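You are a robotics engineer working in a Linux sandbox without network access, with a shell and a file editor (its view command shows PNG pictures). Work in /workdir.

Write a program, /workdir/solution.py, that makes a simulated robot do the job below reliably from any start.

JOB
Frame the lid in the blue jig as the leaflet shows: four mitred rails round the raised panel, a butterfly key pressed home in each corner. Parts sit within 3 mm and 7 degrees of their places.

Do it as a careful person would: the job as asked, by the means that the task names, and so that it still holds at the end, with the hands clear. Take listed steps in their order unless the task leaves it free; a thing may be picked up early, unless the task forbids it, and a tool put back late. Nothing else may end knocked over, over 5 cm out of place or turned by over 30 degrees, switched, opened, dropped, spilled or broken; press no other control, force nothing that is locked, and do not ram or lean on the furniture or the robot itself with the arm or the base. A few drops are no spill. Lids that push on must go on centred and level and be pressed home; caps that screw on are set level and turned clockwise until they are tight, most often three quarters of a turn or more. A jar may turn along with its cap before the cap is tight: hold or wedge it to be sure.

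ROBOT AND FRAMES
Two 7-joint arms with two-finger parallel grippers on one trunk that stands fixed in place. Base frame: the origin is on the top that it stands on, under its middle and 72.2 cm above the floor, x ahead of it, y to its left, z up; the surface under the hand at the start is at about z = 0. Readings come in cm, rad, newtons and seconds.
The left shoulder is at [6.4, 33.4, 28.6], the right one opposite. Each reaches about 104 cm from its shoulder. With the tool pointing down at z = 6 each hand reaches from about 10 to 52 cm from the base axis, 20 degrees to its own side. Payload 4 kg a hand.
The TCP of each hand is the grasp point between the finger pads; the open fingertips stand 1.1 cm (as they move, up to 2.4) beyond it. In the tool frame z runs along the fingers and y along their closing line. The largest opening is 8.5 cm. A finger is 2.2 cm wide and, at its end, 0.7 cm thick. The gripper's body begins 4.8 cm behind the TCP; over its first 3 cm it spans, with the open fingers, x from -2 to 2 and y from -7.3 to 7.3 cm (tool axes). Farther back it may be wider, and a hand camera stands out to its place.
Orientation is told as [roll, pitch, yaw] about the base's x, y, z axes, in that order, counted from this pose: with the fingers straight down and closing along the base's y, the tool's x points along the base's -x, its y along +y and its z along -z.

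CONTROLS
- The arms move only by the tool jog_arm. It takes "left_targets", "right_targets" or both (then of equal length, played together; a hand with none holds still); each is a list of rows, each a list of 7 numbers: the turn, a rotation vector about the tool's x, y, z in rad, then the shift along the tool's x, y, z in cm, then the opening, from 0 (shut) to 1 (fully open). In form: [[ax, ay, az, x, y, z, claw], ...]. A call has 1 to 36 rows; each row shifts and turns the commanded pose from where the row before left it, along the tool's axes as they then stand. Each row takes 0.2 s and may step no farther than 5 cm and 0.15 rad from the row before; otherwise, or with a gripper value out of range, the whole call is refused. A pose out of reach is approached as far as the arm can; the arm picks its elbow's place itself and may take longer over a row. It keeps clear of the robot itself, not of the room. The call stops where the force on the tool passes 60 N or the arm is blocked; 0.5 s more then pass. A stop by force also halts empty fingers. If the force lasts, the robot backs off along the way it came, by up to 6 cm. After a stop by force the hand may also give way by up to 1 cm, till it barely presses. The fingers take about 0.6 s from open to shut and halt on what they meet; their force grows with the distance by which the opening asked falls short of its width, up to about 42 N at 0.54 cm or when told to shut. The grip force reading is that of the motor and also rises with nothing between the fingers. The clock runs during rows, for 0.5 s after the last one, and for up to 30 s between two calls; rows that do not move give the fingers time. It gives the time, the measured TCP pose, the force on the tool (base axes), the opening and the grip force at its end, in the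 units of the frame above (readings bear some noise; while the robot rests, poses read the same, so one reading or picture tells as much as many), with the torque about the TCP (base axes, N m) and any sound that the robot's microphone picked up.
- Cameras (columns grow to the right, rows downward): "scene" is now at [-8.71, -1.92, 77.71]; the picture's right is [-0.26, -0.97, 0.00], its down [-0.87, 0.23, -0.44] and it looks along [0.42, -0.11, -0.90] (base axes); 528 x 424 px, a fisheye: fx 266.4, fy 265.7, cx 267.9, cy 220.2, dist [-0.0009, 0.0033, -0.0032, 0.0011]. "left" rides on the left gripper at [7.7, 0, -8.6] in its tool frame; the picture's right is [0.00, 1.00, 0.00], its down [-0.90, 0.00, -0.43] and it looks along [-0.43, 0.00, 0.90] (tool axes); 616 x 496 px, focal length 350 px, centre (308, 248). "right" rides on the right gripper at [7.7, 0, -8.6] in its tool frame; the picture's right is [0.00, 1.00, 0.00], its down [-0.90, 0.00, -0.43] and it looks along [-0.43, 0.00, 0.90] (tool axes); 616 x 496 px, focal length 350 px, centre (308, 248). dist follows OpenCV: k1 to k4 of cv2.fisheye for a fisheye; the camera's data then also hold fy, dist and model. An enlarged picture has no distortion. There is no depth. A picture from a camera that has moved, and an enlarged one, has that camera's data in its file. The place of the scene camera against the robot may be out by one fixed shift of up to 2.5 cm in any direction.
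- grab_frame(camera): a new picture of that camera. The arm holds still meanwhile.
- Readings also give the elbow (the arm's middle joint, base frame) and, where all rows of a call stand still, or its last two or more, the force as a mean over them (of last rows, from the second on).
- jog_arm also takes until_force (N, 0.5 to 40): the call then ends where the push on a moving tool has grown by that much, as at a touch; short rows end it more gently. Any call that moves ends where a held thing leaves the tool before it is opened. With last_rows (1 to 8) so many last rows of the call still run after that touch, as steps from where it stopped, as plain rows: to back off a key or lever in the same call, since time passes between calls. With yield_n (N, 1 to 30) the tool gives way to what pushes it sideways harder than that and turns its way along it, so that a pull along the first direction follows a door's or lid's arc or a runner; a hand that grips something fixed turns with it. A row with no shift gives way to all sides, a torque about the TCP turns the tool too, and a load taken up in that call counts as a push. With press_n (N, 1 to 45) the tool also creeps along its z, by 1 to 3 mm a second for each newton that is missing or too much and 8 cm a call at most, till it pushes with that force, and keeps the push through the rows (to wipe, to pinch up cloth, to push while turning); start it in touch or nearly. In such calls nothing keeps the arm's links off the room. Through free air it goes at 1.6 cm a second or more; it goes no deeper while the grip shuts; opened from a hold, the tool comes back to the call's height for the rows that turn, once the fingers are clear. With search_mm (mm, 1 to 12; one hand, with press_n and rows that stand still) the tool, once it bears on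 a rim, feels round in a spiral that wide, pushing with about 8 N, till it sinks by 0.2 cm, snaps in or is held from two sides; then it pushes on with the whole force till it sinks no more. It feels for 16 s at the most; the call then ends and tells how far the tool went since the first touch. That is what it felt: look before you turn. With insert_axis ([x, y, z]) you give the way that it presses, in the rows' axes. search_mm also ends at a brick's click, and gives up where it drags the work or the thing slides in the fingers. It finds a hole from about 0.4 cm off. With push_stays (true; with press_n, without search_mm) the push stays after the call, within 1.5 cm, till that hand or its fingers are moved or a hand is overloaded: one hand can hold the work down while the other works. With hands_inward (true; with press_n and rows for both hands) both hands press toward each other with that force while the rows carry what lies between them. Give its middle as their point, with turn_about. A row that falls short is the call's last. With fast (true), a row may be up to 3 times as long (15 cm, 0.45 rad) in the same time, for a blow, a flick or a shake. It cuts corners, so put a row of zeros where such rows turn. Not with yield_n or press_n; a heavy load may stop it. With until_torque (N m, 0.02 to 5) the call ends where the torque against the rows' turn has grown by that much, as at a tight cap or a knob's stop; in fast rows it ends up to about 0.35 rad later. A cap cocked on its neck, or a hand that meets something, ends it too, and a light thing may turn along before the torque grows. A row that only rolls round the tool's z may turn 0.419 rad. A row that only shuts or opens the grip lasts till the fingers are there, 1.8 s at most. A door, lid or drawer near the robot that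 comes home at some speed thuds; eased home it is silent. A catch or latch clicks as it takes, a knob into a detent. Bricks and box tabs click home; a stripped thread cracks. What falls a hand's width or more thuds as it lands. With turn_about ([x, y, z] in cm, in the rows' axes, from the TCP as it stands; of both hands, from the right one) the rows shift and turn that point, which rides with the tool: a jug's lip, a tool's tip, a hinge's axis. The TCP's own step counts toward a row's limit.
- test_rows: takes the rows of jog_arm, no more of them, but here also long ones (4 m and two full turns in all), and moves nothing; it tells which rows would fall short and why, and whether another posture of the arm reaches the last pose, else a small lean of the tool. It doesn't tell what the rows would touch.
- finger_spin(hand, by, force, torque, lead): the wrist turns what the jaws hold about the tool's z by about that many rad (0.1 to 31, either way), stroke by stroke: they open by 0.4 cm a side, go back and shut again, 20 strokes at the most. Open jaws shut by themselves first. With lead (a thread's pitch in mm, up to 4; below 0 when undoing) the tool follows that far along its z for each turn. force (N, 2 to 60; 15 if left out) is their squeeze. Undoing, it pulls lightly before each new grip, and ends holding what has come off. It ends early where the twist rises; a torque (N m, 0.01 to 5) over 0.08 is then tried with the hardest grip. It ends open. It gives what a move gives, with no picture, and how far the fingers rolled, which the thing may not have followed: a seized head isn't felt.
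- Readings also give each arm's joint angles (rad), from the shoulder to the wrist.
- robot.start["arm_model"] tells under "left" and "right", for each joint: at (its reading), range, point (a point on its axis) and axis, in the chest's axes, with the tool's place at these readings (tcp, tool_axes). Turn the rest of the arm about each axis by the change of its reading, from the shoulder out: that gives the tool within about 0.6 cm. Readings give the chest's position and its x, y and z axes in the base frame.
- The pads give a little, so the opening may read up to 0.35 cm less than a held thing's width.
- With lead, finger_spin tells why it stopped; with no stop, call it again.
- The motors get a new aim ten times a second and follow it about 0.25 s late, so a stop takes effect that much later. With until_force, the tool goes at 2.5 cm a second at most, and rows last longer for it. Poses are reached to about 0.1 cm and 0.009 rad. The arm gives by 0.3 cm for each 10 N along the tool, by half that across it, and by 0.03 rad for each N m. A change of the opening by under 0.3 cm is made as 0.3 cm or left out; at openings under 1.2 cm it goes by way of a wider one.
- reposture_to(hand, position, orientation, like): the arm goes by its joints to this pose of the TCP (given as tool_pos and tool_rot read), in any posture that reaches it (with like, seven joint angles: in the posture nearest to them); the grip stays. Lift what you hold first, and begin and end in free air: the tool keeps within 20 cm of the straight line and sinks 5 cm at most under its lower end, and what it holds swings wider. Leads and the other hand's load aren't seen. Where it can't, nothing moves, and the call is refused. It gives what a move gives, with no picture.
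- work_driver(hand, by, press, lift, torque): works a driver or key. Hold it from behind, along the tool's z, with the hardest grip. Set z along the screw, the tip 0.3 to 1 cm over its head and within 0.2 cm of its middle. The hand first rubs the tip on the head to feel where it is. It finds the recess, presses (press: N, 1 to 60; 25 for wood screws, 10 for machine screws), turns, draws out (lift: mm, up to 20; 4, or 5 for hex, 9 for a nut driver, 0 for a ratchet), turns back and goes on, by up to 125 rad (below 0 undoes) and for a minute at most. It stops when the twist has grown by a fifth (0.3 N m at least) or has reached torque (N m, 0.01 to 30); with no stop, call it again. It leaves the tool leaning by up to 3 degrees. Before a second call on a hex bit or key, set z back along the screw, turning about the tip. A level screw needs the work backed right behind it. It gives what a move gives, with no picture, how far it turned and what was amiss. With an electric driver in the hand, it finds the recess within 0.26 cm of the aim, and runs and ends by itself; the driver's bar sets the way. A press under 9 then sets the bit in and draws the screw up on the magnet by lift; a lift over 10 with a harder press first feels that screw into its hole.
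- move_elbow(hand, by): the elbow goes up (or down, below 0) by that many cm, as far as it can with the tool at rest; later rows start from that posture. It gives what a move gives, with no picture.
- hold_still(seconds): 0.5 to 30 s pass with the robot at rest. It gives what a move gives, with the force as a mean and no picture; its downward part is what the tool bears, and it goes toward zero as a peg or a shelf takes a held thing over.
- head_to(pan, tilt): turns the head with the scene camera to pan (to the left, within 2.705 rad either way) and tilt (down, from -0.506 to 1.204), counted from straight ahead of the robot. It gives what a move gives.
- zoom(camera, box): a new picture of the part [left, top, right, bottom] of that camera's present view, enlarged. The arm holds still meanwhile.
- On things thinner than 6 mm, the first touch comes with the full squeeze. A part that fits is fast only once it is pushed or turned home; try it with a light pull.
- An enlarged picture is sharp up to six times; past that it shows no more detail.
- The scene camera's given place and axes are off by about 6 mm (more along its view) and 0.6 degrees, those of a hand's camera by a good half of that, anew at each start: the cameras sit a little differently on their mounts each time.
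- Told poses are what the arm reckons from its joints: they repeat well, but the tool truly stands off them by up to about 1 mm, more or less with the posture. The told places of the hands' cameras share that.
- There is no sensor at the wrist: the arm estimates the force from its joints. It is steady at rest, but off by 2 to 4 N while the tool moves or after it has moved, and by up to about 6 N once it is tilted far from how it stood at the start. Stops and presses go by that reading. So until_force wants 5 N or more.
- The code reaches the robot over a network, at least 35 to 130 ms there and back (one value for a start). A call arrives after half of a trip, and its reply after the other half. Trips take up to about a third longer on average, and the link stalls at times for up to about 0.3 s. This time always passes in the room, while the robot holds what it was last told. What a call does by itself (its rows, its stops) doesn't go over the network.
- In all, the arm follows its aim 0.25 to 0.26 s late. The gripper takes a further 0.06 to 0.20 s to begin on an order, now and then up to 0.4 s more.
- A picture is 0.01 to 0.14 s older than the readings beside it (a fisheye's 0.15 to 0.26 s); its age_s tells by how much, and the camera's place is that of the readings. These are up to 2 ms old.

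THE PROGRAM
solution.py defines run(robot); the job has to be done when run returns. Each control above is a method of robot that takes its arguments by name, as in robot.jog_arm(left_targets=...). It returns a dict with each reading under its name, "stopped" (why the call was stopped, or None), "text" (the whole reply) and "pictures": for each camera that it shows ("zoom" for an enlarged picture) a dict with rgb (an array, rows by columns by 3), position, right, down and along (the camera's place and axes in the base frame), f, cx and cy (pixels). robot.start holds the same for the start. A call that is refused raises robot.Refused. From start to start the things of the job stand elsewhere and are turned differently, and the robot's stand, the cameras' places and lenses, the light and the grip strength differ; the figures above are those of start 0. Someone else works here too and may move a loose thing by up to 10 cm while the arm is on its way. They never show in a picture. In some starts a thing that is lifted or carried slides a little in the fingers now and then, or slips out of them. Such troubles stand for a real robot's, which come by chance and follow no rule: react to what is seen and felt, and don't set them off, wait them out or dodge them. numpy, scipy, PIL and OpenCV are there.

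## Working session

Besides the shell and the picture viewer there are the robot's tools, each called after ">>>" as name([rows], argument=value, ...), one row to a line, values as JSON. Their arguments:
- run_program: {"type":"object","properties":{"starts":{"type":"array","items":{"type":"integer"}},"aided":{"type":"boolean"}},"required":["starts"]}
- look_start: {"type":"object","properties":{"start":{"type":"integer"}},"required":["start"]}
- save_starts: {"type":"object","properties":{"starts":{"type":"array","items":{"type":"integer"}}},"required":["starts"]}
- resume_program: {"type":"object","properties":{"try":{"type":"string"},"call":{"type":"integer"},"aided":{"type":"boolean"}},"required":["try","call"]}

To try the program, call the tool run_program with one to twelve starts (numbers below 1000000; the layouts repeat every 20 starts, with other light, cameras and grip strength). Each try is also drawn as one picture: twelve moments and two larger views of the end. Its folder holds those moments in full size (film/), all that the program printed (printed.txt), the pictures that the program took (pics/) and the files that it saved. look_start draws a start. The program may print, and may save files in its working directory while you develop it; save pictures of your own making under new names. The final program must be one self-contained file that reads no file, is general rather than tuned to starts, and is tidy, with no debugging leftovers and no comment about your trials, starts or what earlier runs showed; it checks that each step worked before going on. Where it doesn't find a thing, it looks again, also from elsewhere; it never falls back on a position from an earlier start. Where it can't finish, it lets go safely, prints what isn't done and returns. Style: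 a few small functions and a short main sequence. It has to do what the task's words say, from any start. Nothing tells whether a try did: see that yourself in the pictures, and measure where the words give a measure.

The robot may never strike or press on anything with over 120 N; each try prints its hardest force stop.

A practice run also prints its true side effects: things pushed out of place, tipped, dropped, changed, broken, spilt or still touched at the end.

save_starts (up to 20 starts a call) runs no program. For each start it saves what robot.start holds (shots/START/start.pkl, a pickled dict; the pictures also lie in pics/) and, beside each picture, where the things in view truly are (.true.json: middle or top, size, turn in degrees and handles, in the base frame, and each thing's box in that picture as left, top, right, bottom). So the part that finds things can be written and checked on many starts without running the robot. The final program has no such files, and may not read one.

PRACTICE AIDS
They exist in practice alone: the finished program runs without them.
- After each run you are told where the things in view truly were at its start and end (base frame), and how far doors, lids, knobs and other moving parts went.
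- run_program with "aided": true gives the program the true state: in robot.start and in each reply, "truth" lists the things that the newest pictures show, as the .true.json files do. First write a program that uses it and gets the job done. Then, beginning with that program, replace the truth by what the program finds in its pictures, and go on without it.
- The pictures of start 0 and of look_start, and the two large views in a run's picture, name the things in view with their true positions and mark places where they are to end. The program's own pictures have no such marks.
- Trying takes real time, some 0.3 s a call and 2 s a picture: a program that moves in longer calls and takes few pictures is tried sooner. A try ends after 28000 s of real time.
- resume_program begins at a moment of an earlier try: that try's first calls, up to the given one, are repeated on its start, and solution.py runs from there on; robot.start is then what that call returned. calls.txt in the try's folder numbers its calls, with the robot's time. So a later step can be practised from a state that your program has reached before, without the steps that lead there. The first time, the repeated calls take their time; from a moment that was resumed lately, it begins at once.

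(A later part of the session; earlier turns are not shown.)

```bash
cd /workdir && cat src/c_arm.py src/d_finding.py
```

```text
# ---------------------------------------------------------------- the arm

SHOULDER, UPPER_ARM, FOREARM, HAND = np.array([6.0, -33.0, 28.6]), 42.1, 31.4, 31.0
DOWN = spin(x=180)                                 # fingers down, camera toward +x
ZERO = spin(y=180)                                 # the pose from which the robot counts its angles
CAMERA = shift(7.7, 0, -8.7) @ spin(y=-25.5) @ spin(z=90)
FULL = 8.5                                         # the widest opening
FOLD = [(0.9, 0.75, 0, 0.85, 0, 1.54, 2.2), (1.4, 0.72, 1.0, 1.3, -0.6, 1.42, 2.2),
        (1.8, 0.45, 1.2, 1.8, -0.42, 1.17, 2.4), (1.75, -0.1, 0.4, 2.45, 0, 0.79, 2.8),
        (2.2, -0.1, 0, 2.45, 0, 0.79, 2.9), (2.8, 0.15, 0, 2.2, 0, 0.8, 2.9)]


class Failed(Exception):
    """A step didn't work."""


def facing(azimuth, pitch=0.0):
    """Fingers down with the camera toward an azimuth; pitch swings the fingertips that way."""
    return spin(z=azimuth) @ spin(y=-pitch) @ DOWN


def wrist(T):
    return T[:3, 3] - HAND * T[:3, 2] - SHOULDER


def lean_and_azimuth(T):
    """The tool's lean from the vertical, and its camera's azimuth counted so that the last joint stays in range."""
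    axis = np.cross((0, 0, -1), T[:3, 2])
    lean = axis / max(norm(axis), 1e-9) * np.degrees(np.arctan2(norm(axis), -T[2, 2]))
    heading = bearing(wrist(T))
    return lean, heading + wrap(bearing((spin(*-lean) @ T)[:3, 0]) - heading)


def arm_angles(T):
    """With the elbow up, in degrees: the upper arm's lean, and the wrist's bend in the arm's plane and in all."""
    w = wrist(T)
    span, out = np.clip(norm(w), 12, 73), np.r_[w[:2] / norm(w[:2]), 0]
    rise = np.arctan2(w[2], norm(w[:2]))
    lean = np.pi / 2 - rise - np.arccos((span ** 2 + UPPER_ARM ** 2 - FOREARM ** 2) / (2 * span * UPPER_ARM))
    drop = np.arccos((span ** 2 + FOREARM ** 2 - UPPER_ARM ** 2) / (2 * span * FOREARM)) - rise
    forearm, under = np.cos(drop) * out - (0, 0, np.sin(drop)), -np.sin(drop) * out - (0, 0, np.cos(drop))
    return np.degrees([lean, np.arcsin(0.9999 * under @ T[:3, 2]), np.arccos(0.9999 * forearm @ T[:3, 2])])


def cramped(T):
    """Whether a pose folds the arm too tightly, or nearly lines up two of its joints."""
    return norm(wrist(T)) < 25.5 or norm(wrist(T)[:2]) < 17 or arm_angles(T)[:2].min() < 7


def strain(T):
    """How awkward a tool pose is for the right arm; infinite out of reach."""
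    (lean, inward, bend), span = arm_angles(T), norm(wrist(T))
    swing = abs(lean_and_azimuth(T)[1] - bearing(wrist(T)))
    if cramped(T) or span > 72.5 or bend > 112 or swing > 168:
        return np.inf
    over = np.array([(swing - 100) / 40, (20 - inward) / 8, (15 - lean) / 8, (bend - 95) / 12, (span - 66) / 4, (29 - span) / 3])
    return (over.clip(0) ** 2).sum()


def path(A, B, step=4.0):
    """Evenly spaced poses from A to B, turning the way that the last joint can."""
    (lean0, azimuth0), (lean1, azimuth1) = lean_and_azimuth(A), lean_and_azimuth(B)
    a, b, turn = A[:3, 3], B[:3, 3], abs(azimuth1 - azimuth0) + norm(lean1 - lean0)
    n = int(np.ceil(max(1e-6, norm(b - a) / step, turn / (2 + 1.5 * step))))
    return [shift(*(a + (b - a) * f)) @ spin(*(lean0 + (lean1 - lean0) * f)) @ facing(azimuth0 + (azimuth1 - azimuth0) * f)
            for f in np.arange(1, n + 1) / n]


def outward(T):
    """The pose, moved away from the shoulder if the arm is cramped there."""
    w = wrist(T)[:2]
    return next((P for P in (shift(*d * w / norm(w)) @ T for d in range(25)) if not cramped(P)), T)


def swing(robot, hand, T, joints):
    """Go to a pose by the joints, in the posture nearest to the given one."""
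    angles = Rotation.from_matrix((T @ inv(ZERO))[:3, :3]).as_euler("xyz")
    reply = robot.reposture_to(hand=hand, position=T[:3, 3].tolist(), orientation=angles.tolist(), like=list(joints))
    if reply["stopped"]:
        raise Failed(f"the {hand} arm was stopped: {reply['stopped']}")
    return reply


def fold_left_arm(robot):
    """Swing the idle arm out from under the shelf, fold it and put it behind the mast."""
    model = robot.start["arm_model"]["left"]
    for joints in FOLD:
        T = shift(*robot.start["chest position"])
        for point, axis, angle in zip(model["point"], model["axis"], np.subtract(joints, model["at"])):
            T = T @ shift(*point) @ spin(*np.degrees(angle) * np.array(axis)) @ inv(shift(*point))
        swing(robot, "left", T @ pose(np.array(model["tool_axes"]).T, model["tcp"]), joints)


class Arm:
    """The right arm, its gripper and its camera."""

    def __init__(self, robot):
        self.robot, self.opening, self.mount = robot, FULL, np.eye(4)
        self.load = None                           # the part in the jaws, with its pose in the tool frame
        self.read(robot.start)
        self.aim = self.tool

    def read(self, reply):
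        self.tool = pose(Rotation.from_euler("xyz", reply["right_tool_rot"]).as_matrix(), reply["right_tool_pos"]) @ ZERO
        self.width, self.force = reply["right_gripper_width"], np.array(reply["right_force"])
        self.reply = reply

    def rows(self, poses):
        return [[*to_twist(inv(A) @ B).tolist(), self.opening / FULL] for A, B in zip([self.aim] + poses, poses)]

    def follow(self, poses, **options):
        """Move through the poses. Returns whether the last one was reached."""
        for i in range(0, len(poses), 36):
            part = poses[i:i + 36]
            self.read(self.robot.jog_arm(right_targets=self.rows(part), **options))
            distance, angle = apart(self.tool, part[-1])
            if self.reply["stopped"] or distance > 0.4 or angle > 1.5:
                self.aim = self.tool
                return False
            self.aim = part[-1]
        return True

    def move(self, T, step=4.0, **options):
        return self.follow(path(self.aim, T, step), **options)

    def held(self, T):
        """The load, as a list of no or one thing, with the tool at a pose."""
        return [Thing(self.load.shape, T @ self.load.T)] if self.load else []

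    def gap(self, T, things):
        return min(gap(thing, things) for thing in [Thing(gripper(round(self.width, 1)), T)] + self.held(T))

    def travel(self, T, room, safe):
        """Go up, across at a safe height and down to a pose, clear of the room, and gently with a load."""
        if abs(self.reply["right_joint angles"][2]) > 0.7 and self.gap(self.aim, []) > safe - 1:
            self.read(self.robot.move_elbow(hand="right", by=30))
        for floor in (safe, safe + 6, safe + 14):
            raised = lambda P: shift(z=max(0, floor - self.gap(P, []))) @ P
            across = [outward(raised(P)) for P in [self.aim] + path(raised(self.aim), raised(T))]
            if min(self.gap(P, room) for P in across[1:]) > 0.5:
                break
        rise, run = (0.8, 1.6) if self.load else (2.0, 4.0)
        legs = zip([self.aim] + across, across + [T], [rise] + [run] * (len(across) - 1) + [rise])
        return self.follow([P for leg in legs for P in path(*leg)])

    def swing_to(self, T):
        """Go to a high pose by the joints, which also brings the arm back to its plain posture."""
        if self.aim[2, 3] < 20:
            self.move(outward(shift(z=20 - self.aim[2, 3]) @ self.aim), 1 if self.load else 3)
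        heading, azimuth = np.radians([bearing(wrist(T)), lean_and_azimuth(T)[1]])
        self.read(swing(self.robot, "right", T, [heading, 0.3, 0, 1.7, 0, 1.0, azimuth - heading]))
        self.aim = T

    def set_opening(self, opening):
        self.opening = float(np.clip(opening, 0, FULL))
        self.follow([self.aim] * 2)

    def picture(self, point=None, times=1.0):
        """A new picture, enlarged so many times about a point."""
        if times == 1:
            data = self.robot.grab_frame(camera="right")["pictures"]["right"]
        else:
            lens = self.robot.start["pictures"]["right"]
            local, size = apply(inv(self.tool @ CAMERA @ self.mount), point), np.array(lens["rgb"].shape[1::-1])
            half = size / times / 2
            middle = np.clip((lens["cx"], lens["cy"]) + lens["f"] * local[:2] / local[2], half, size - half)
            box = np.r_[middle - half, middle + half].round().astype(int).tolist()
            data = self.robot.zoom(camera="right", box=box)["pictures"]["zoom"]
        return Picture(data, self.tool, self.width, self.mount, solids(self.held(self.tool)))


def viewpoint(point, azimuth, pitch, distance):
    """The tool pose that shows a point from a distance, just above the fingers in the picture."""
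    turn = facing(azimuth, pitch)
    return shift(*(point - apply(turn @ CAMERA, distance * np.array([0, -0.2, 0.98])))) @ turn


# ---------------------------------------------------------------- finding things on the table

SURVEY = [(53, -43, -45), (36, -23, -45), (25, -10, 135), (40, -27, 135)]     # x, y and azimuth
SURE = 0.45                                        # the share of a part's edges that must be met
TINTS = np.array([(1, -1.6, 0.6), (-1, 0, 1), (0.4, 0.4, 0.2)]).T     # from a colour's logarithm to red, blue and bright
CELL = 0.25
CELLS = grid(np.arange(-10, 95, CELL), np.arange(-85, 35, CELL), [2.6]).reshape(420, 480, 3)


def chart(pictures):
    """Maps of the table from above: how red, blue and bright each cell is, and how unlike its surroundings."""
    total, weights = np.zeros((*CELLS.shape[:2], 4)), np.full(CELLS.shape[:2], 1e-9)
    for picture in pictures:
        seen = picture.shows(CELLS.reshape(-1, 3), margin=0.7).reshape(weights.shape)
        colour = picture.blurred(1.0)
        ground = np.log(cv2.medianBlur(picture.rgb.astype(np.uint8), 51) + 30.0)
        features = np.dstack([colour @ TINTS, norm(colour - ground, axis=2)])
        weight = seen * ((picture.eye[2] - 2.6) / norm(CELLS - picture.eye, axis=2)) ** 12
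        total += weight[..., None] * sample(features.astype(np.float32), picture.project(CELLS)[0])
        weights += weight
    return np.where(weights > 1e-8, total.transpose(2, 0, 1) / weights, np.nan)


def locate(layer, shape, band, depth=np.inf):
    """Poses at which the shape's mark parts the layer's ones from its minus ones, with their scores, best first."""
    reach = np.ceil((norm(shape.half) + band) / CELL)
    ticks = np.arange(-reach, reach + 1) * CELL
    outside = clearance(grid(ticks, ticks, [0]), [hull(shape.mark, -99, 99)]).reshape(len(ticks), -1)
    inner, outer = (outside < 0) & (outside > -depth), (outside > 0) & (outside < band)
    kernel, layer = (inner / inner.sum() - outer / outer.sum()) / 2, np.nan_to_num(layer).clip(-1, 1).astype(np.float32)
    turned = (cv2.warpAffine(kernel, cv2.getRotationMatrix2D((reach, reach), yaw, 1), kernel.shape) for yaw in range(0, 360, 4))
    scores = np.array([cv2.filter2D(layer, -1, k, borderType=cv2.BORDER_CONSTANT) for k in turned])
    best = scores.max(0)
    return [(best[i, j], shift(*CELLS[i, j, :2]) @ spin(z=4 * scores[:, i, j].argmax())) for i, j in peaks(best, 3)]


def peaks(layer, apart):
    """The cells of the layer's highest local maxima, best first."""
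    cells = np.argwhere(layer == ndimage.maximum_filter(layer, int(2 * apart / CELL) + 1))
    return cells[np.argsort(-layer[tuple(cells.T)])[:40]]


def near(things, margin):
    """The cells within a margin of the things' footprints."""
    mask = np.zeros(CELLS.shape[:2], np.uint8)
    for thing in things:
        cells = (apply(thing.T, thing.shape.points)[:, :2] - CELLS[0, 0, :2]) / CELL
        cv2.fillConvexPoly(mask, cv2.convexHull(cells[:, ::-1].round().astype(np.int32)), 1)
    return ndimage.distance_transform_edt(1 - mask) * CELL <= margin if things else mask > 0


def key_poses(point, ground, leaning=False):
    """Ways in which a key may stand, or else lean, on any of the floors near a point."""
    floors = np.unique(height(grid(*(v + np.arange(-2, 3) for v in point[:2]), [0]), ground).round(1))
    tilts = [turn for a in (range(15, 90, 15) if leaning else [90]) for turn in (spin(x=a), spin(y=a), spin(x=90) @ spin(z=a))]
    stands = [lowered(KEY, turn, []) for turn in (tilts if leaning else [np.eye(4), *tilts[:2]])]
    yaws = range(0, 360, 12) if leaning else range(0, 180, 10)
    return [shift(*point[:2], z) @ spin(z=yaw) @ stand for z in floors for yaw in yaws for stand in stands]


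def resting_poses(shape, T, ground):
    """Ways in which a rail or the panel may lie near a pose."""
    leans = [(0, 0)] + [(a, b) for a, b in grid([-28, -14, 0, 14, 28], [-12, -6, 0, 6, 12]) if a or b]
    flat = shift(*T[:2, 3]) @ spin(z=bearing(T[:3, 0]))
    return [lowered(shape, flat @ spin(z=flip + yaw) @ spin(a, b), ground)
            for flip in ((0,) if shape is PANEL else (0, 180)) for yaw in (-5, 0, 5) for a, b in leans]


def stable(shape, T, ground):
    """Whether a level part is borne on all sides of its middle."""
    points = apply(T, shape.points)
    under = height(points, ground)
    angles = np.sort(bearing((points[under > under.max() - 0.05] - T[:3, 3]).T))
    return np.diff(angles, append=angles[0] + 360).max() < 180


def identify(shape, T, pictures, ground, others):
    """The part that lies near a pose. One that can lie level there and looks so is taken as level."""
    if shape is KEY:
        fits = [search(KEY, key_poses(T[:3, 3], ground, leaning), pictures, 2.4, 0.12, FREE, others) for leaning in (False, True)]
    else:
        fits = [search(shape, resting_poses(shape, T, ground), pictures, 2.4, 0.25, FREE)]
    T, quality = max(fits, key=lambda f: f[1])
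    axis = np.abs(T[2, :3]).argmax()
    lean = np.cross(T[:3, axis] * np.sign(T[2, axis]), (0, 0, 1))
    level = lowered(shape, nudged(T, np.r_[lean / np.sinc(np.arcsin(norm(lean)) / np.pi), 0, 0, 0]), ground)
    level, level_quality = fit(shape, level, pictures, (0.4, 0.2, 0.1), FLAT)
    if level_quality > quality * (0.7 if stable(shape, level, ground) else 1):
        return Thing(shape, level, level_quality)
    return Thing(shape, T, quality)


class Bench:
    """What is known of the table: the board, the jig, the parts seated in it and those that lie loose."""

    def __init__(self, arm):
        self.arm, self.seated, self.loose, self.surveys = arm, [], [], 0
        self.board = self.jig = self.grey = None
        self.tried = []                            # where parts have been looked at

    def place(self, shape, slot):
        return self.jig.T @ SLOTS[shape][slot]

    def free_slots(self, shape):
        return [i for i in range(len(SLOTS[shape])) if (shape, i) not in self.seated]

    def next_shape(self):
        return next(filter(self.free_slots, SLOTS), None)

    def fixed(self):
        return [self.board, self.jig] + [Thing(shape, self.place(shape, i)) for shape, i in self.seated]

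    def room(self):
        """The leaflet, which leans behind the board, the robot's mast and the arm's foot."""
        leaflet = [Thing(LEAFLET, self.board.T @ BEHIND_BOARD)] if self.board else []
        return [Thing(MAST, np.eye(4)), Thing(FOOT, np.eye(4))] + leaflet

    def sure(self, but=None):
        return [thing for thing in self.loose if thing is not but and thing.quality > SURE]

    def obstacles(self, but=None):
        return self.fixed() + self.room() + self.sure(but)

    def tries(self, part):
        return sum(norm(point[:2] - part.at[:2]) < 2 for point in self.tried)

    def travel(self, T):
        things = self.fixed() + self.sure() if self.jig else []
        top = max([4.1] + [apply(thing.T, thing.shape.points)[:, 2].max() for thing in things])
        return self.arm.travel(T, self.room(), top + (1.6 if self.arm.load else 3))

    def views(self, point, distance, pitch, count, times=1.0):
        """Pictures of a point from different sides."""
        pictures, used, start = [], [], lean_and_azimuth(self.arm.aim)[1]
        for _ in range(count):
            def cost(choice):
                T = viewpoint(point, *choice, distance)
                again = sum(abs(wrap(choice[0] - azimuth)) < 85 for azimuth in used)
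                return strain(T) + 0.03 * abs(choice[1] - pitch) + abs(lean_and_azimuth(T)[1] - start) / 200 + 9 * again
            choices = sorted(grid(range(-180, 180, 15), range(-25, 45, 10)), key=cost)[:150]
            poses = ((choice[0], viewpoint(point, *choice, distance)) for choice in choices if cost(choice) < np.inf)
            for azimuth, T in itertools.islice((entry for entry in poses if self.arm.gap(entry[1], self.room()) > 1.5), 4):
                if self.travel(T):
                    pictures.append(self.arm.picture(point, times))
                    used.append(azimuth)
                    break
        if not pictures:
            raise Failed("a place to look from wasn't reached")
        return pictures

    def survey(self):
        """Look the table over, each time from other places, and note where everything is."""
        pictures, turn = [], (0, 25, -25, 12, -12)[self.surveys % 5]
        self.surveys += 1
        for x, y, azimuth in SURVEY:
            self.arm.swing_to(shift(x, y, 28 + abs(turn) / 8) @ facing(azimuth + turn, 25))
            pictures.append(self.arm.picture())
        self.find_jig(pictures)
        if not self.arm.load:
            self.find_parts(pictures)
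        note('loose', None, [], *[(t.shape.name[0], t.at.round(0), t.quality) for t in self.loose])

    def find_jig(self, pictures):
        red, blue, bright, _ = chart(pictures)
        unlike_desk = blue - np.nanpercentile(blue, 25) - 0.1
        board = self.board or Thing(BOARD, shift(z=1.2) @ locate(unlike_desk * 20, BOARD, 1.5, 2.5)[0][1])
        self.grey = np.nanmedian(np.array([red, blue, bright])[:, near([board], 0)], axis=1)
        jig_or_rail = np.maximum(blue - self.grey[1], (red - self.grey[0]) * bool(self.seated)) - 0.06
        T = shift(z=3.2) @ locate(jig_or_rail * 20, JIG, 1.5, 5)[0][1]
        if self.jig and T[:3, 0] @ self.jig.T[:3, 0] < 0:
            T = T @ spin(z=180)
        guesses = [[T @ spin(z=yaw) for yaw in range(-12, 13, 2)]] + ([[self.jig.T]] if self.jig else [])
        jig = Thing(JIG, *max((search(JIG, g, pictures, 2.1, 0.3, FLAT) for g in guesses), key=lambda f: f[1]))
        if not self.board:
            pictures += self.views(jig.at, 30, 5, 3)
            self.arm.mount = calibrate(pictures, [jig])
        T, quality = fit(JIG, jig.T, pictures, (0.4, 0.2, 0.1), FLAT)
        note("jig", None, [], T[:3, 3], bearing(T[:3, 0]), quality, to_twist(self.arm.mount))
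        if quality < 0.3:
            raise Failed("the jig wasn't found")
        board.T = fit(BOARD, board.T @ spin(z=180 * (board.T[0, 1] < 0)), pictures, (1.5, 0.7, 0.3, 0.15), FLAT)[0]
        self.board, self.jig = board, Thing(JIG, T)

    def find_parts(self, pictures):
        (red, _, _, odd), ground, self.loose = chart(pictures), solids(self.fixed()), []
        away = near(self.room(), 0.5) | ~near([self.board], 16)
        for shape in filter(self.free_slots, (LONG, SHORT, PANEL)):
            taken = away | near(self.loose, 0.8) | near(self.fixed()[2:] if shape is not PANEL else [], 0.3)
            spots = locate(np.where(taken, -1, (red - np.nanmedian(red) - 0.07) * 25), shape, 1.0)[:len(self.free_slots(shape))]
            self.loose += [Thing(shape, lowered(shape, T, ground), score) for score, T in spots if score > 0.45]
        odd = np.nan_to_num(odd).clip(0, 0.3) * ~(away | near([self.jig], 1.5) | near(self.loose, 1.8) | near(self.room(), 3))
        self.find_keys(pictures, odd)

    def maple(self, key, pictures):
        """How well a key's colour suits maple, from 0 to 1: half of it should look yellow, and its top bright."""
        points = apply(key.T, 0.6 * KEY.points)
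        colours = [sample(p.blurred(1.0), p.project(points)[0])[p.shows(points)] for p in pictures]
        red, blue, bright = (np.vstack(colours) @ TINTS - self.grey).T
        yellow = np.sum((red < 0.07) & (blue < -0.03)) / max(len(red), len(points))
        return min(1.0, 2 * yellow) if np.sum(bright > -0.3) > 0.1 * len(bright) else 0.0

    def fits_in(self, part):
        """Whether a part stays out of the desk and of what is fixed, but for a key's foot in a pocket."""
        pockets = [self.place(KEY, slot)[:3, 3] for slot in self.free_slots(KEY) if part.shape is KEY]
        return gap(part, self.fixed()) > -0.4 or any(norm(part.at - point) < 1.8 for point in pockets)

    def find_keys(self, pictures, odd):
        """Try the key's outline where the table looks odd and, if keys are due, in the pockets and all over the jig."""
        def strange():
            cell = CELLS[tuple(peaks(ndimage.gaussian_filter(odd, 0.7 / CELL), 1)[0])]
            odd[norm(CELLS - cell, axis=2) < 1.2] = 0
            return cell
        wanted, ground = len(self.free_slots(KEY)), solids(self.fixed())
        cells = (strange() for _ in range(wanted + 4))
        if self.next_shape() is KEY:
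            sunk = [Thing(KEY, self.place(KEY, slot), 0.9) for slot in self.free_slots(KEY)]
            self.loose += [key for key in sunk if self.maple(key, pictures) > 0.5]
            tiles = apply(self.jig.T, grid(np.linspace(-16, 16, 9), np.linspace(-10, 10, 6), [1]))
            cells = itertools.chain(cells, tiles, (strange() for _ in range(16)))
        for cell in cells:
            if sum(thing.shape is KEY and thing.quality > 0.55 for thing in self.loose) >= wanted:
                break
            seen = [p for p in pictures if p.shows(cell[None])[0]] or pictures
            others = [thing.at for thing in self.sure() + self.fixed()[2:] if thing.shape is KEY]
            key = Thing(KEY, *search(KEY, key_poses(cell, ground), seen, 2.4, 0.12, FLAT, others))
            key.quality *= self.maple(key, seen)
            odd[near([key], 0.6)] = 0
            if key.quality > 0.33 and self.fits_in(key) and all(norm((key.at - point)[:2]) > 1.3 for point in others):
                self.loose = [thing for thing in self.loose if thing.shape is not KEY or norm(thing.at - key.at) > 1.3] + [key]

    def sits(self, shape, slot, pictures):
        """Whether pictures show a part in a slot."""
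        place = self.place(shape, slot)
        others = solids([thing for thing in self.fixed()[1:] if norm(thing.at - place[:3, 3]) > 0.1])
        T, quality = fit(shape, place, pictures, (0.3, 0.2, 0.1), FLAT, [h + (0, 0, 0, 0.1) for h in others])
        distance, angle = apart(T, place)
        note("sits", None, [], shape.name, slot, quality, distance, angle)
        if shape is KEY:
            return quality > 0.4 and distance < 0.25 and angle < 6 and self.maple(Thing(KEY, T), pictures) > 0.5
        return quality > 0.48 and distance < 0.25 and angle < 2

    def examine(self, part):
        """Measure a loose part from close by. Returns it, if it is there, and the slot in which it already lies, if any."""
        shape, small = part.shape, part.shape is KEY
        self.loose.remove(part)
        self.tried.append(part.at)
        pictures = self.views(part.at, 24, -15 if small else 5, 2, 2.5 if small else 1.0)
        for slot in self.free_slots(shape):
            if norm((self.place(shape, slot)[:3, 3] - part.at)[:2]) < 2.5 and self.sits(shape, slot, pictures):
                return part, slot
        others = [thing.at for thing in self.sure() + self.fixed()[2:] if thing.shape is KEY and small]
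        part = identify(shape, part.T, pictures, solids(self.fixed()), others)
        note("exam", pictures[-1], [part], shape.name, part.at, part.T[2, :3], part.quality, part)
        if small:                                  # the panel's grain may pass for a key's edges
            part.quality = part.quality * self.maple(part, pictures) - 0.1 * (norm((part.at - self.jig.at)[:2]) < 10)
        if part.quality < SURE or not self.fits_in(part):
            note("TROUBLE absent", None, [], shape.name)
            return None, None
        self.loose.append(part)
        return part, None

    def inspect(self):
        """Look at the frame from several sides, and take back as loose whatever isn't in its place."""
        pictures = self.views(self.jig.at + (0, 0, 2), 26, 5, 3)
        self.jig.T = fit(JIG, self.jig.T, pictures, (0.6, 0.3, 0.15, 0.1), FLAT, solids(self.fixed()[2:]))[0]
        self.seated = [entry for entry in self.seated if self.sits(*entry, pictures)]
        note("end", pictures[-1], self.fixed()[2:])
```

```bash
cd /workdir && cat src/e_planning.py src/f_work.py exp/debug.py exp/e3.py
```

```text
# ---------------------------------------------------------------- choosing a grip

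Grip = collections.namedtuple("Grip", "cost tool width opening up across pitch")     # tool: its pose in the part's frame
PITCHES = (0, 10, -10, 20, -20, 32, -32, 45, -45)
BEST_OFFSET = {LONG: 4.0, PANEL: 1.5}               # toward the camera, so that it sees the part's end


def holds(shape, up):
    """The closing axis, the width, the fingertips' height over the middle and the cost of each way to hold a part."""
    if shape is PANEL and up == 2:
        return [(1, 5.7, -0.95, 0), (1, 4.3, 0.5, 8)]
    low = 0.25 - shape.half[up]
    levels = [(0.15, 0)] if shape is KEY and up == 2 else [(low, 0), (0.0, 6)]
    return [(axis, 2 * shape.half[axis], *level) for axis in range(3) if axis != up and shape.half[axis] < 3 for level in levels]


def grips(part, obstacles):
    """All ways of taking a part from above that leave the fingers room."""
    shape, up = part.shape, np.abs(part.T[2, :3]).argmax()
    z = np.eye(3)[up] * np.sign(part.T[2, up])
    offsets = (0, 0.4, -0.4, 0.8, -0.8, 1.2, -1.2) if shape is KEY else (0, 1, -1, 2, -2) + (-4,) * (shape is not SHORT)
    for hold, side, offset, pitch in itertools.product(holds(shape, up), (1, -1), offsets, PITCHES):
        across, width, level, cost = hold
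        y = np.eye(3)[across] * side
        tips = shift(BEST_OFFSET.get(shape, 0) + offset, 0, level + 1.1 * abs(np.sin(np.radians(pitch))))
        tool = pose(np.c_[np.cross(y, z), y, z]) @ tips @ facing(0, pitch) @ shift(z=-tip_depth(width))
        cost += strain(part.T @ tool) + (offset / offsets[1] / 2) ** 2 + (pitch / 10) ** 2 * (up == 2)
        for extra, penalty in ((1.6, 0), (1.0, 0.3), (0.6, 1.5)) if cost < np.inf else ():
            hands = (Thing(gripper(round(w, 1)), part.T @ tool) for w in (width + extra, width))
            if all(gap(hand, obstacles) > 0.1 for hand in hands):
                yield Grip(cost + penalty, tool, width, width + extra, up, across, pitch)
                break


def parking_spots(bench, part):
    """A few places on the board with room all round, the nearest first."""
    spots = apply(bench.board.T, grid(np.arange(-36, 37, 3), np.arange(-12, 13, 3), [0]))
    others = [thing for thing in bench.fixed()[1:] + bench.room() + bench.loose if thing is not part]
    room = clearance(spots + (0, 0, 1.2), solids(others)) - norm(part.shape.half[:2])
    awkward = abs(norm((spots - SHOULDER)[:, :2], axis=1) - 48) + 2 * (30 - norm(spots, axis=1)).clip(0)
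    return spots[np.argsort(norm(spots - part.at, axis=1) + awkward + 10 * (6 - room).clip(0))[:4]]


def goals(bench, part, grip, spots):
    """Where a grip can bring a part: into a slot, else onto its foot, else to a roomier place."""
    standing = grip.up == 2 and grip.across == (part.shape is not KEY)
    for i, alike in itertools.product(bench.free_slots(part.shape) if standing else (), part.shape.alike):
        goal = bench.place(part.shape, i) @ alike
        if (goal @ grip.tool)[2, 2] < 0:
            yield 0, goal, i
    rolls = 2 not in (grip.up, grip.across) and grip.pitch < -15
    turns = [(60, grip.pitch)] + ([(20, 62)] if rolls else [])
    for (cost, pitch), spot, azimuth in itertools.product(turns, spots, range(0, 360, 30)):
        yield cost, shift(*spot[:2], 2.6) @ facing(azimuth, pitch) @ inv(pose(grip.tool[:3, :3])), None


def plan(bench, part):
    """The best grip on a part, the pose to bring it to, and the number of the slot if that is one."""
    obstacles, spots = bench.obstacles(part), parking_spots(bench, part)
    chance = np.random.default_rng(len(bench.tried))
    whim = 3 * max(0, bench.tries(part) - 1)       # try something else where it went wrong before
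    options = [(grip.cost + cost + strain(goal @ grip.tool) + whim * chance.random(), grip, goal, slot)
               for grip in sorted(grips(part, obstacles), key=lambda grip: grip.cost)[:60]
               for cost, goal, slot in goals(bench, part, grip, spots)]
    for cost, grip, goal, slot in sorted(options, key=lambda option: option[0]):
        if slot is None:
            goal = lowered(part.shape, goal, solids(bench.fixed()))
        raised = shift(z=0 if slot is None else WAY_IN[part.shape][-1][2, 3] + 0.2)
        hand = Thing(gripper(round(grip.width + 0.6, 1)), raised @ goal @ grip.tool)
        if cost < np.inf and gap(hand, obstacles) > 0.1:
            return grip, goal, slot
    raise Failed(f"the {part.shape.name} can't be gripped where it lies")


# ---------------------------------------------------------------- picking and placing

ROUNDS = 70
ABOUT_TIPS = shift(y=1.8) @ spin(z=6) @ shift(y=-1.8)
CORNER_FIRST = shift(8.85, 2.85, -1.4) @ spin(-3.5, 2.5) @ shift(-8.85, -2.85, 1.4)
WAY_IN = {LONG: [shift(0, -1.5, 1.4) @ ABOUT_TIPS, shift(0, -1.5, 0.25) @ ABOUT_TIPS, shift(0, -0.25, 0.2), shift(0, 0.15, 0.15)],
          SHORT: [shift(0, 0.35, 2.2), shift(0, 0.35, 1.25), shift(0, -0.13, 1.25), shift(0, -0.13, 0.25), shift(0, 0.1, 0.15)],
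          PANEL: [shift(-0.25, -0.25, 2.3) @ CORNER_FIRST, shift(-0.25, -0.25, 1.5) @ CORNER_FIRST,
                  shift(0.1, 0.1, 1.5) @ CORNER_FIRST, shift(0.04, 0.04, 1.5)],
          KEY: [shift(z=1.35), shift(z=0.15)]}


def close_up(arm, thing):
    return arm.picture(thing.at, 2.5 if thing.shape is KEY else 1)


def pick(arm, bench, part, grip):
    """Take a part, after a last look at whether it still lies there, and note how it sits in the jaws."""
    shape = part.shape
    arm.set_opening(grip.opening)
    if not bench.travel(shift(z=3.5) @ part.T @ grip.tool):
        raise Failed(f"the {shape.name} is out of reach")
    picture = close_up(arm, part)
    T, quality = fit(shape, part.T, [picture], (0.4, 0.2, 0.1), FLAT)
    note("pick", picture, [Thing(shape, T)], quality, apart(T, part.T))
    bench.loose.remove(part)
    if quality < 0.35:
        raise Failed(f"the {shape.name} has moved")
    arm.move(T @ grip.tool @ shift(z=-2.5))
    if not arm.move(T @ grip.tool, 0.5, until_force=10):
        raise Failed(f"the fingers met something beside the {shape.name}")
    arm.set_opening(0)
    note("grip", None, [], arm.width, grip.width, arm.reply["right_grasp_force"], np.array(arm.reply["right_joint angles"]))
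    if abs(arm.width - grip.width) > 0.4:
        raise Failed(f"the {shape.name} wasn't gripped")
    held = inv(grip.tool)
    held[[0, 2], 3] = (inv(arm.tool) @ T)[[0, 2], 3]
    if shape is KEY:
        picture = close_up(arm, part)
        T, quality = fit(KEY, arm.tool @ held, [picture], (0.3, 0.15, 0.08), NUDGED)
        note("held", picture, [Thing(shape, T)], quality, to_twist(inv(arm.tool) @ T @ inv(held)))
        held = inv(arm.tool) @ T
    arm.load = Thing(shape, held)


def measure_load(arm, picture):
    """Find how the load sits in the jaws now: it may have slid down, and a long one may have tipped."""
    shape, picture.cover, expected = arm.load.shape, [], arm.tool @ arm.load.T
    tips, axes = arm.tool @ shift(z=1.8), facing(bearing(arm.tool[:3, 1]) + 90)
    slack, tilts = (SLIDING, [0]) if shape is KEY else (HELD, [0, -6, 6, -14, 14, -24, 24])
    guesses = [shift(z=-drop) @ tips @ spin(y=tilt) @ inv(tips) @ expected for drop, tilt in grid([0, 0.4, 0.8], tilts)]
    T, quality = best_fit(shape, [fit(shape, G, [picture], (0.4, 0.2, 0.1), slack, axes=axes) for G in guesses], [picture])
    note("load", picture, [Thing(shape, T)], quality, to_twist(inv(arm.tool) @ T @ inv(arm.load.T)))
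    if quality < 0.3:
        raise Failed(f"the {shape.name} can't be made out in the jaws")
    arm.load.T, picture.cover = inv(arm.tool) @ T, shape.placed(T)


def measure_place(bench, shape, slot, picture):
    """The pose of a slot as a picture shows it, or None if it isn't where it was."""
    if shape is KEY:
        place, quality = fit(POCKET, bench.place(shape, slot), [picture], (0.25, 0.12, 0.06), NUDGED)
        note("place", picture, [Thing(POCKET, place)], quality, to_twist(inv(bench.place(shape, slot)) @ place))
    else:
        T, quality = fit(JIG, bench.jig.T, [picture], (0.5, 0.25, 0.12), NUDGED, solids(bench.fixed()[2:]))
        place = T @ SLOTS[shape][slot]
        note("place", picture, [Thing(JIG, T)], quality, to_twist(inv(bench.place(shape, slot)) @ place))
    return place if quality > 0.4 else None


def check_load(arm):
    if arm.width < 0.8 or "left the tool" in (arm.reply["stopped"] or ""):
        raise Failed(f"the {arm.load.shape.name} slipped out")


def carry(arm, bench, T):
    """Bring the load to a pose, and look at it there."""
    arrived = bench.travel(T @ inv(arm.load.T))
    check_load(arm)
    if not arrived:
        raise Failed(f"the {arm.load.shape.name} didn't arrive")
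    picture = close_up(arm, Thing(arm.load.shape, shift(z=-1.5) @ T))
    measure_load(arm, picture)
    return picture


def seat(arm, bench, goal, slot):
    """Line the load up over its slot, lead it in and let go. Returns the slot's pose."""
    shape, way = arm.load.shape, WAY_IN[arm.load.shape]
    arm.load.T = arm.load.T @ inv(goal) @ bench.place(shape, slot)
    for _ in range(2):
        place = measure_place(bench, shape, slot, carry(arm, bench, bench.place(shape, slot) @ shift(z=2.2) @ way[0]))
        if place is not None:
            break
        bench.survey()
    else:
        raise Failed(f"the place of the {shape.name} wasn't seen")
    tool = lambda step: place @ step @ inv(arm.load.T)
    above = lambda: apply(arm.tool, arm.load.at)[2] - place[2, 3]
    arm.move(tool(way[0]), 0.5, until_force=10)
    check_load(arm)
    measure_load(arm, close_up(arm, arm.held(arm.tool)[0]))
    for step in way:
        done = arm.move(tool(step), 0.25, until_force=8)
        note("step", None, [], done, to_twist(inv(place) @ arm.tool @ arm.load.T), arm.force)
        check_load(arm)
    if not done and shape in (PANEL, KEY):
        arm.follow([arm.aim] * 3, press_n=12, search_mm=3)
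        note("search", None, [], to_twist(inv(place) @ arm.tool @ arm.load.T), arm.force)
    arm.move(shift(z=-0.45 - above()) @ arm.aim, 0.15, until_force=6)
    fingers = gap(Thing(gripper(round(arm.width, 1)), arm.tool), bench.fixed())
    note("floor", None, [], to_twist(inv(place) @ arm.tool @ arm.load.T), arm.force, fingers)
    if above() > 0.35 and not (shape is PANEL and fingers < 0.2):
        raise Failed(f"the {shape.name} didn't go in")
    let_go(arm)
    return place


def press(arm, bench, shape, place):
    """Press a part home with the shut fingers. Returns whether its top stands where it should."""
    arm.set_opening(0)
    top = shift(*place[:3, 3]) @ shift(z=shape.half[2])
    tools = [top @ facing(azimuth, pitch) @ shift(z=-tip_depth(0)) for azimuth, pitch in grid(range(0, 360, 30), (0, 10, 20))]
    T = min(tools, key=lambda T: strain(T) + 20 * (1 + T[2, 2]) + apart(T, arm.aim)[1] / 90)
    T = shift(z=top[2, 3] - gap(Thing(gripper(0), T), [])) @ T
    if bench.travel(shift(z=2) @ T) and not arm.move(shift(z=-0.7) @ T, 0.25, until_force=6):
        arm.follow([arm.aim] * 6, press_n=35 if shape is KEY else 15)
    proud, arm.aim = arm.tool[2, 3] - T[2, 3], arm.tool
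    note("press", None, [], proud, arm.force)
    arm.move(shift(z=3) @ T)
    return -0.7 < proud < 0.28


def looks_seated(arm, bench, shape, slot):
    arm.set_opening(FULL)
    arm.move(shift(z=5) @ arm.aim)
    return bench.sits(shape, slot, [arm.picture()])


def let_go(arm):
    arm.set_opening(arm.width + 1.0)
    arm.load = None
    arm.move(arm.aim @ shift(z=-3), 1)


def park(arm, bench, goal):
    """Set the load down on the board."""
    carry(arm, bench, shift(z=2.5) @ goal)
    arm.move(shift(z=-0.5) @ goal @ inv(arm.load.T), 0.25, until_force=6)
    note("park", None, [], to_twist(inv(goal) @ arm.tool @ arm.load.T), arm.force)
    bench.loose += arm.held(arm.tool)
    let_go(arm)


def make_safe(arm, bench):
    """After a trouble: set down what is still held, and get the fingers clear."""
    if arm.load and arm.width > 0.8:
        part = arm.held(arm.tool)[0]
        goal = shift(*parking_spots(bench, part)[0] - part.at) @ part.T
        bench.travel(shift(z=2) @ lowered(part.shape, goal, solids(bench.fixed())) @ inv(arm.load.T))
        arm.move(shift(z=-4) @ arm.aim, 0.25, until_force=6)
    let_go(arm)


def fit_one(arm, bench, shape):
    """Bring one part of a kind into the jig, or at least one step nearer to it."""
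    parts = [thing for thing in bench.loose if thing.shape is shape]
    part, slot = bench.examine(max(parts, key=lambda thing: thing.quality - 0.15 * bench.tries(thing)))
    if part is None:
        return
    if slot is None:
        grip, goal, slot = plan(bench, part)
        note("plan", None, [], grip[2:], slot)
        pick(arm, bench, part, grip)
        if slot is None:
            return park(arm, bench, goal)
        place = seat(arm, bench, goal, slot)
    else:
        place = bench.place(shape, slot)
    if not (press(arm, bench, shape, place) if shape in (PANEL, KEY) else looks_seated(arm, bench, shape, slot)):
        raise Failed(f"the {shape.name} doesn't sit right")
    bench.seated.append((shape, slot))


def advance(arm, bench):
    """Take the next step. Returns whether the lid has been seen to be complete."""
    arm.set_opening(FULL)
    shape = bench.next_shape()
    if shape is None:
        bench.inspect()
        return bench.next_shape() is None
    if any(thing.shape is shape for thing in bench.loose):
        fit_one(arm, bench, shape)
    else:
        bench.survey()
    return False


def work(robot, arm, bench):
    """Go on step by step; after a step that failed, look at everything anew."""
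    for _ in range(ROUNDS):
        try:
            if advance(arm, bench):
                return True
        except (Failed, robot.Refused) as trouble:
            print("Trying again:", trouble)
            make_safe(arm, bench)
            bench.loose.clear()
    return False


def run(robot):
    arm = Arm(robot)
    bench = Bench(arm)
    try:
        fold_left_arm(robot)
        if work(robot, arm, bench):
            print("The lid is framed.")
            return
    except (Failed, robot.Refused) as trouble:
        print("Stopped:", trouble)
    let_go(arm)
    arm.move(shift(z=8) @ arm.aim)
    missing = [shape.name for shape in SLOTS for _ in bench.free_slots(shape)]
    print("Not done:", ", ".join(missing) or "the last look at the frame")


import pickle, time
import builtins
_OUT = []
def print(*a):
    _OUT.append(' '.join(map(str, a))); open('log.txt', 'a').write(_OUT[-1] + '\n')
_LOG, _T0 = [], time.time()
np.set_printoptions(precision=3, suppress=True, linewidth=220)
def _fmt(v):
    if isinstance(v, Thing):
        tr = [t for t in _TRUTH if v.shape.name.split()[0] in t['name']]
        t = min(tr, key=lambda t: norm(v.at - t['centre'])) if tr else None
        return f"TRUE d={(v.at - t['centre']).round(2)} tilt {t['tilt']}" if t else ''
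    if isinstance(v, (float, np.floating)): return f'{v:.2f}'
    if isinstance(v, tuple): return '(' + ' '.join(map(_fmt, v)) + ')'
    if isinstance(v, np.ndarray) and v.shape == (6,): return f'r{np.degrees(v[:3]).round(2)} t{v[3:].round(3)}'
    if isinstance(v, np.ndarray): return str(v.round(2))
    return str(v).replace('\n', ' | ')
def note(tag, picture, things, *values):
    print(f'{_CALLS[0]:3d} {tag:6}', *map(_fmt, values))
    if picture is not None:
        im = np.clip(picture.rgb[..., ::-1], 0, 255).astype(np.uint8)
        im = cv2.resize(im, None, fx=1.5, fy=1.5, interpolation=cv2.INTER_CUBIC)
        for i, t in enumerate(things):
            for u, v in (outline_in(picture, t.shape, t.T)[1] + .5) * 1.5 - .5:
                cv2.circle(im, (int(round(u * 8)), int(round(v * 8))), 6, (0, 255, 0), -1, cv2.LINE_AA, 3)
        cv2.putText(im, f'{_CALLS[0]} {tag}', (8, 30), 0, 1, (0, 255, 255), 2)
        cv2.imwrite(f'n{_CALLS[0]:03d}_{len(_LOG):03d}{tag}.jpg', im, [1, 88])
        _LOG.append(dict(tag=tag, call=_CALLS[0], things=[(t.shape.name, t.T) for t in things], id=picture.id))
_CALLS, _TRUTH, _PICS, _SPENT = [0], [], [], collections.Counter()
class _Spy:
    def __init__(self, robot): self._r = robot; self.start = robot.start; self.Refused = robot.Refused; _TRUTH[:] = robot.start.get('truth', [])
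    def __getattr__(self, name):
        def call(**k):
            t0 = time.time(); r = getattr(self._r, name)(**k); _CALLS[0] += 1; _SPENT[name] += time.time() - t0
            if r.get('truth') and r.get('pictures'): _TRUTH[:] = r['truth']
            extra = [k for k in r if 'leant' in k or 'sound' in k or 'heard' in k]
            if extra: print(f'{_CALLS[0]:3d} !!', {k: r[k] for k in extra})
            if r.get('stopped') and 'as much as was asked' not in r['stopped'] and 'sank' not in r['stopped']: print(f'{_CALLS[0]:3d} stopped:', r['stopped'][:150])
            for line in r.get('text', '').split('\n'):
                if ('out of reach' in line and name != 'move_elbow') or 'sound' in line.lower() or 'thud' in line or 'click' in line: print(f'{_CALLS[0]:3d} !!', line.replace('right hand out of reach, approached as far as the arm can', 'reach').replace(' (1 is at the shoulder)', '')[:130], r['right_joint angles'])
            return r
        return call
_picture = Arm.picture
def _spy_picture(self, *a, **k):
    p = _picture(self, *a, **k); C = p.told; p.id = len(_PICS)
    _PICS.append(dict(jpg=cv2.imencode('.png', p.rgb.astype(np.uint8))[1], f=p.f, cx=p.centre[0] + .5, cy=p.centre[1] + .5, right=C[:3, 0], down=C[:3, 1], along=C[:3, 2], position=C[:3, 3], tool=p.tool, width=p.width, mount=self.mount, tag=str(_CALLS[0]), truth=list(_TRUTH), load=self.load and (self.load.shape.name, self.load.T.copy())))
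    return p
Arm.picture = _spy_picture
_run = run
def run(robot):
    try: _run(_Spy(robot))
    finally:
        pickle.dump(dict(pics=_PICS, log=_LOG), open('data.pkl', 'wb')); print('calls', _CALLS[0], 'pics', len(_PICS), 'real s', round(time.time() - _T0), 'cpu', round(time.process_time()), {k: round(v) for k, v in _SPENT.items()})
        builtins.print('\n'.join([l[:110] for l in _OUT if any(k in l for k in ('TROUBLE', 'Trying again', 'Not done', 'Stopped:', 'framed', 'real s'))][-14:]), 'reach:', sum('!!' in l for l in _OUT), 'surveys:', sum(' jig ' in l for l in _OUT))


import time
_rng = np.random.default_rng(int(time.time() * 1000) % 100000)
_carry, _dropped = carry, collections.Counter()
def carry(arm, bench, T):
    shape = arm.load.shape
    if shape is not KEY and _dropped[shape] < 2 and norm((T[:3, 3] - bench.jig.at)[:2]) < 12:
        _dropped[shape] += 1
        goal = T @ inv(arm.load.T)
        P = path(arm.aim, goal, 1.0); P = P[int((len(P) - 1) * _rng.uniform(0.55, 1))]
        P = shift(z=goal[2, 3] - P[2, 3]) @ P
        bench.travel(P); arm.set_opening(FULL); arm.width = 0
        print("TROUBLE ---- dropped", shape.name)
        check_load(arm)
    return _carry(arm, bench, T)
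_advance = advance
def advance(arm, bench):
    return bench.next_shape() is KEY or _advance(arm, bench)
```

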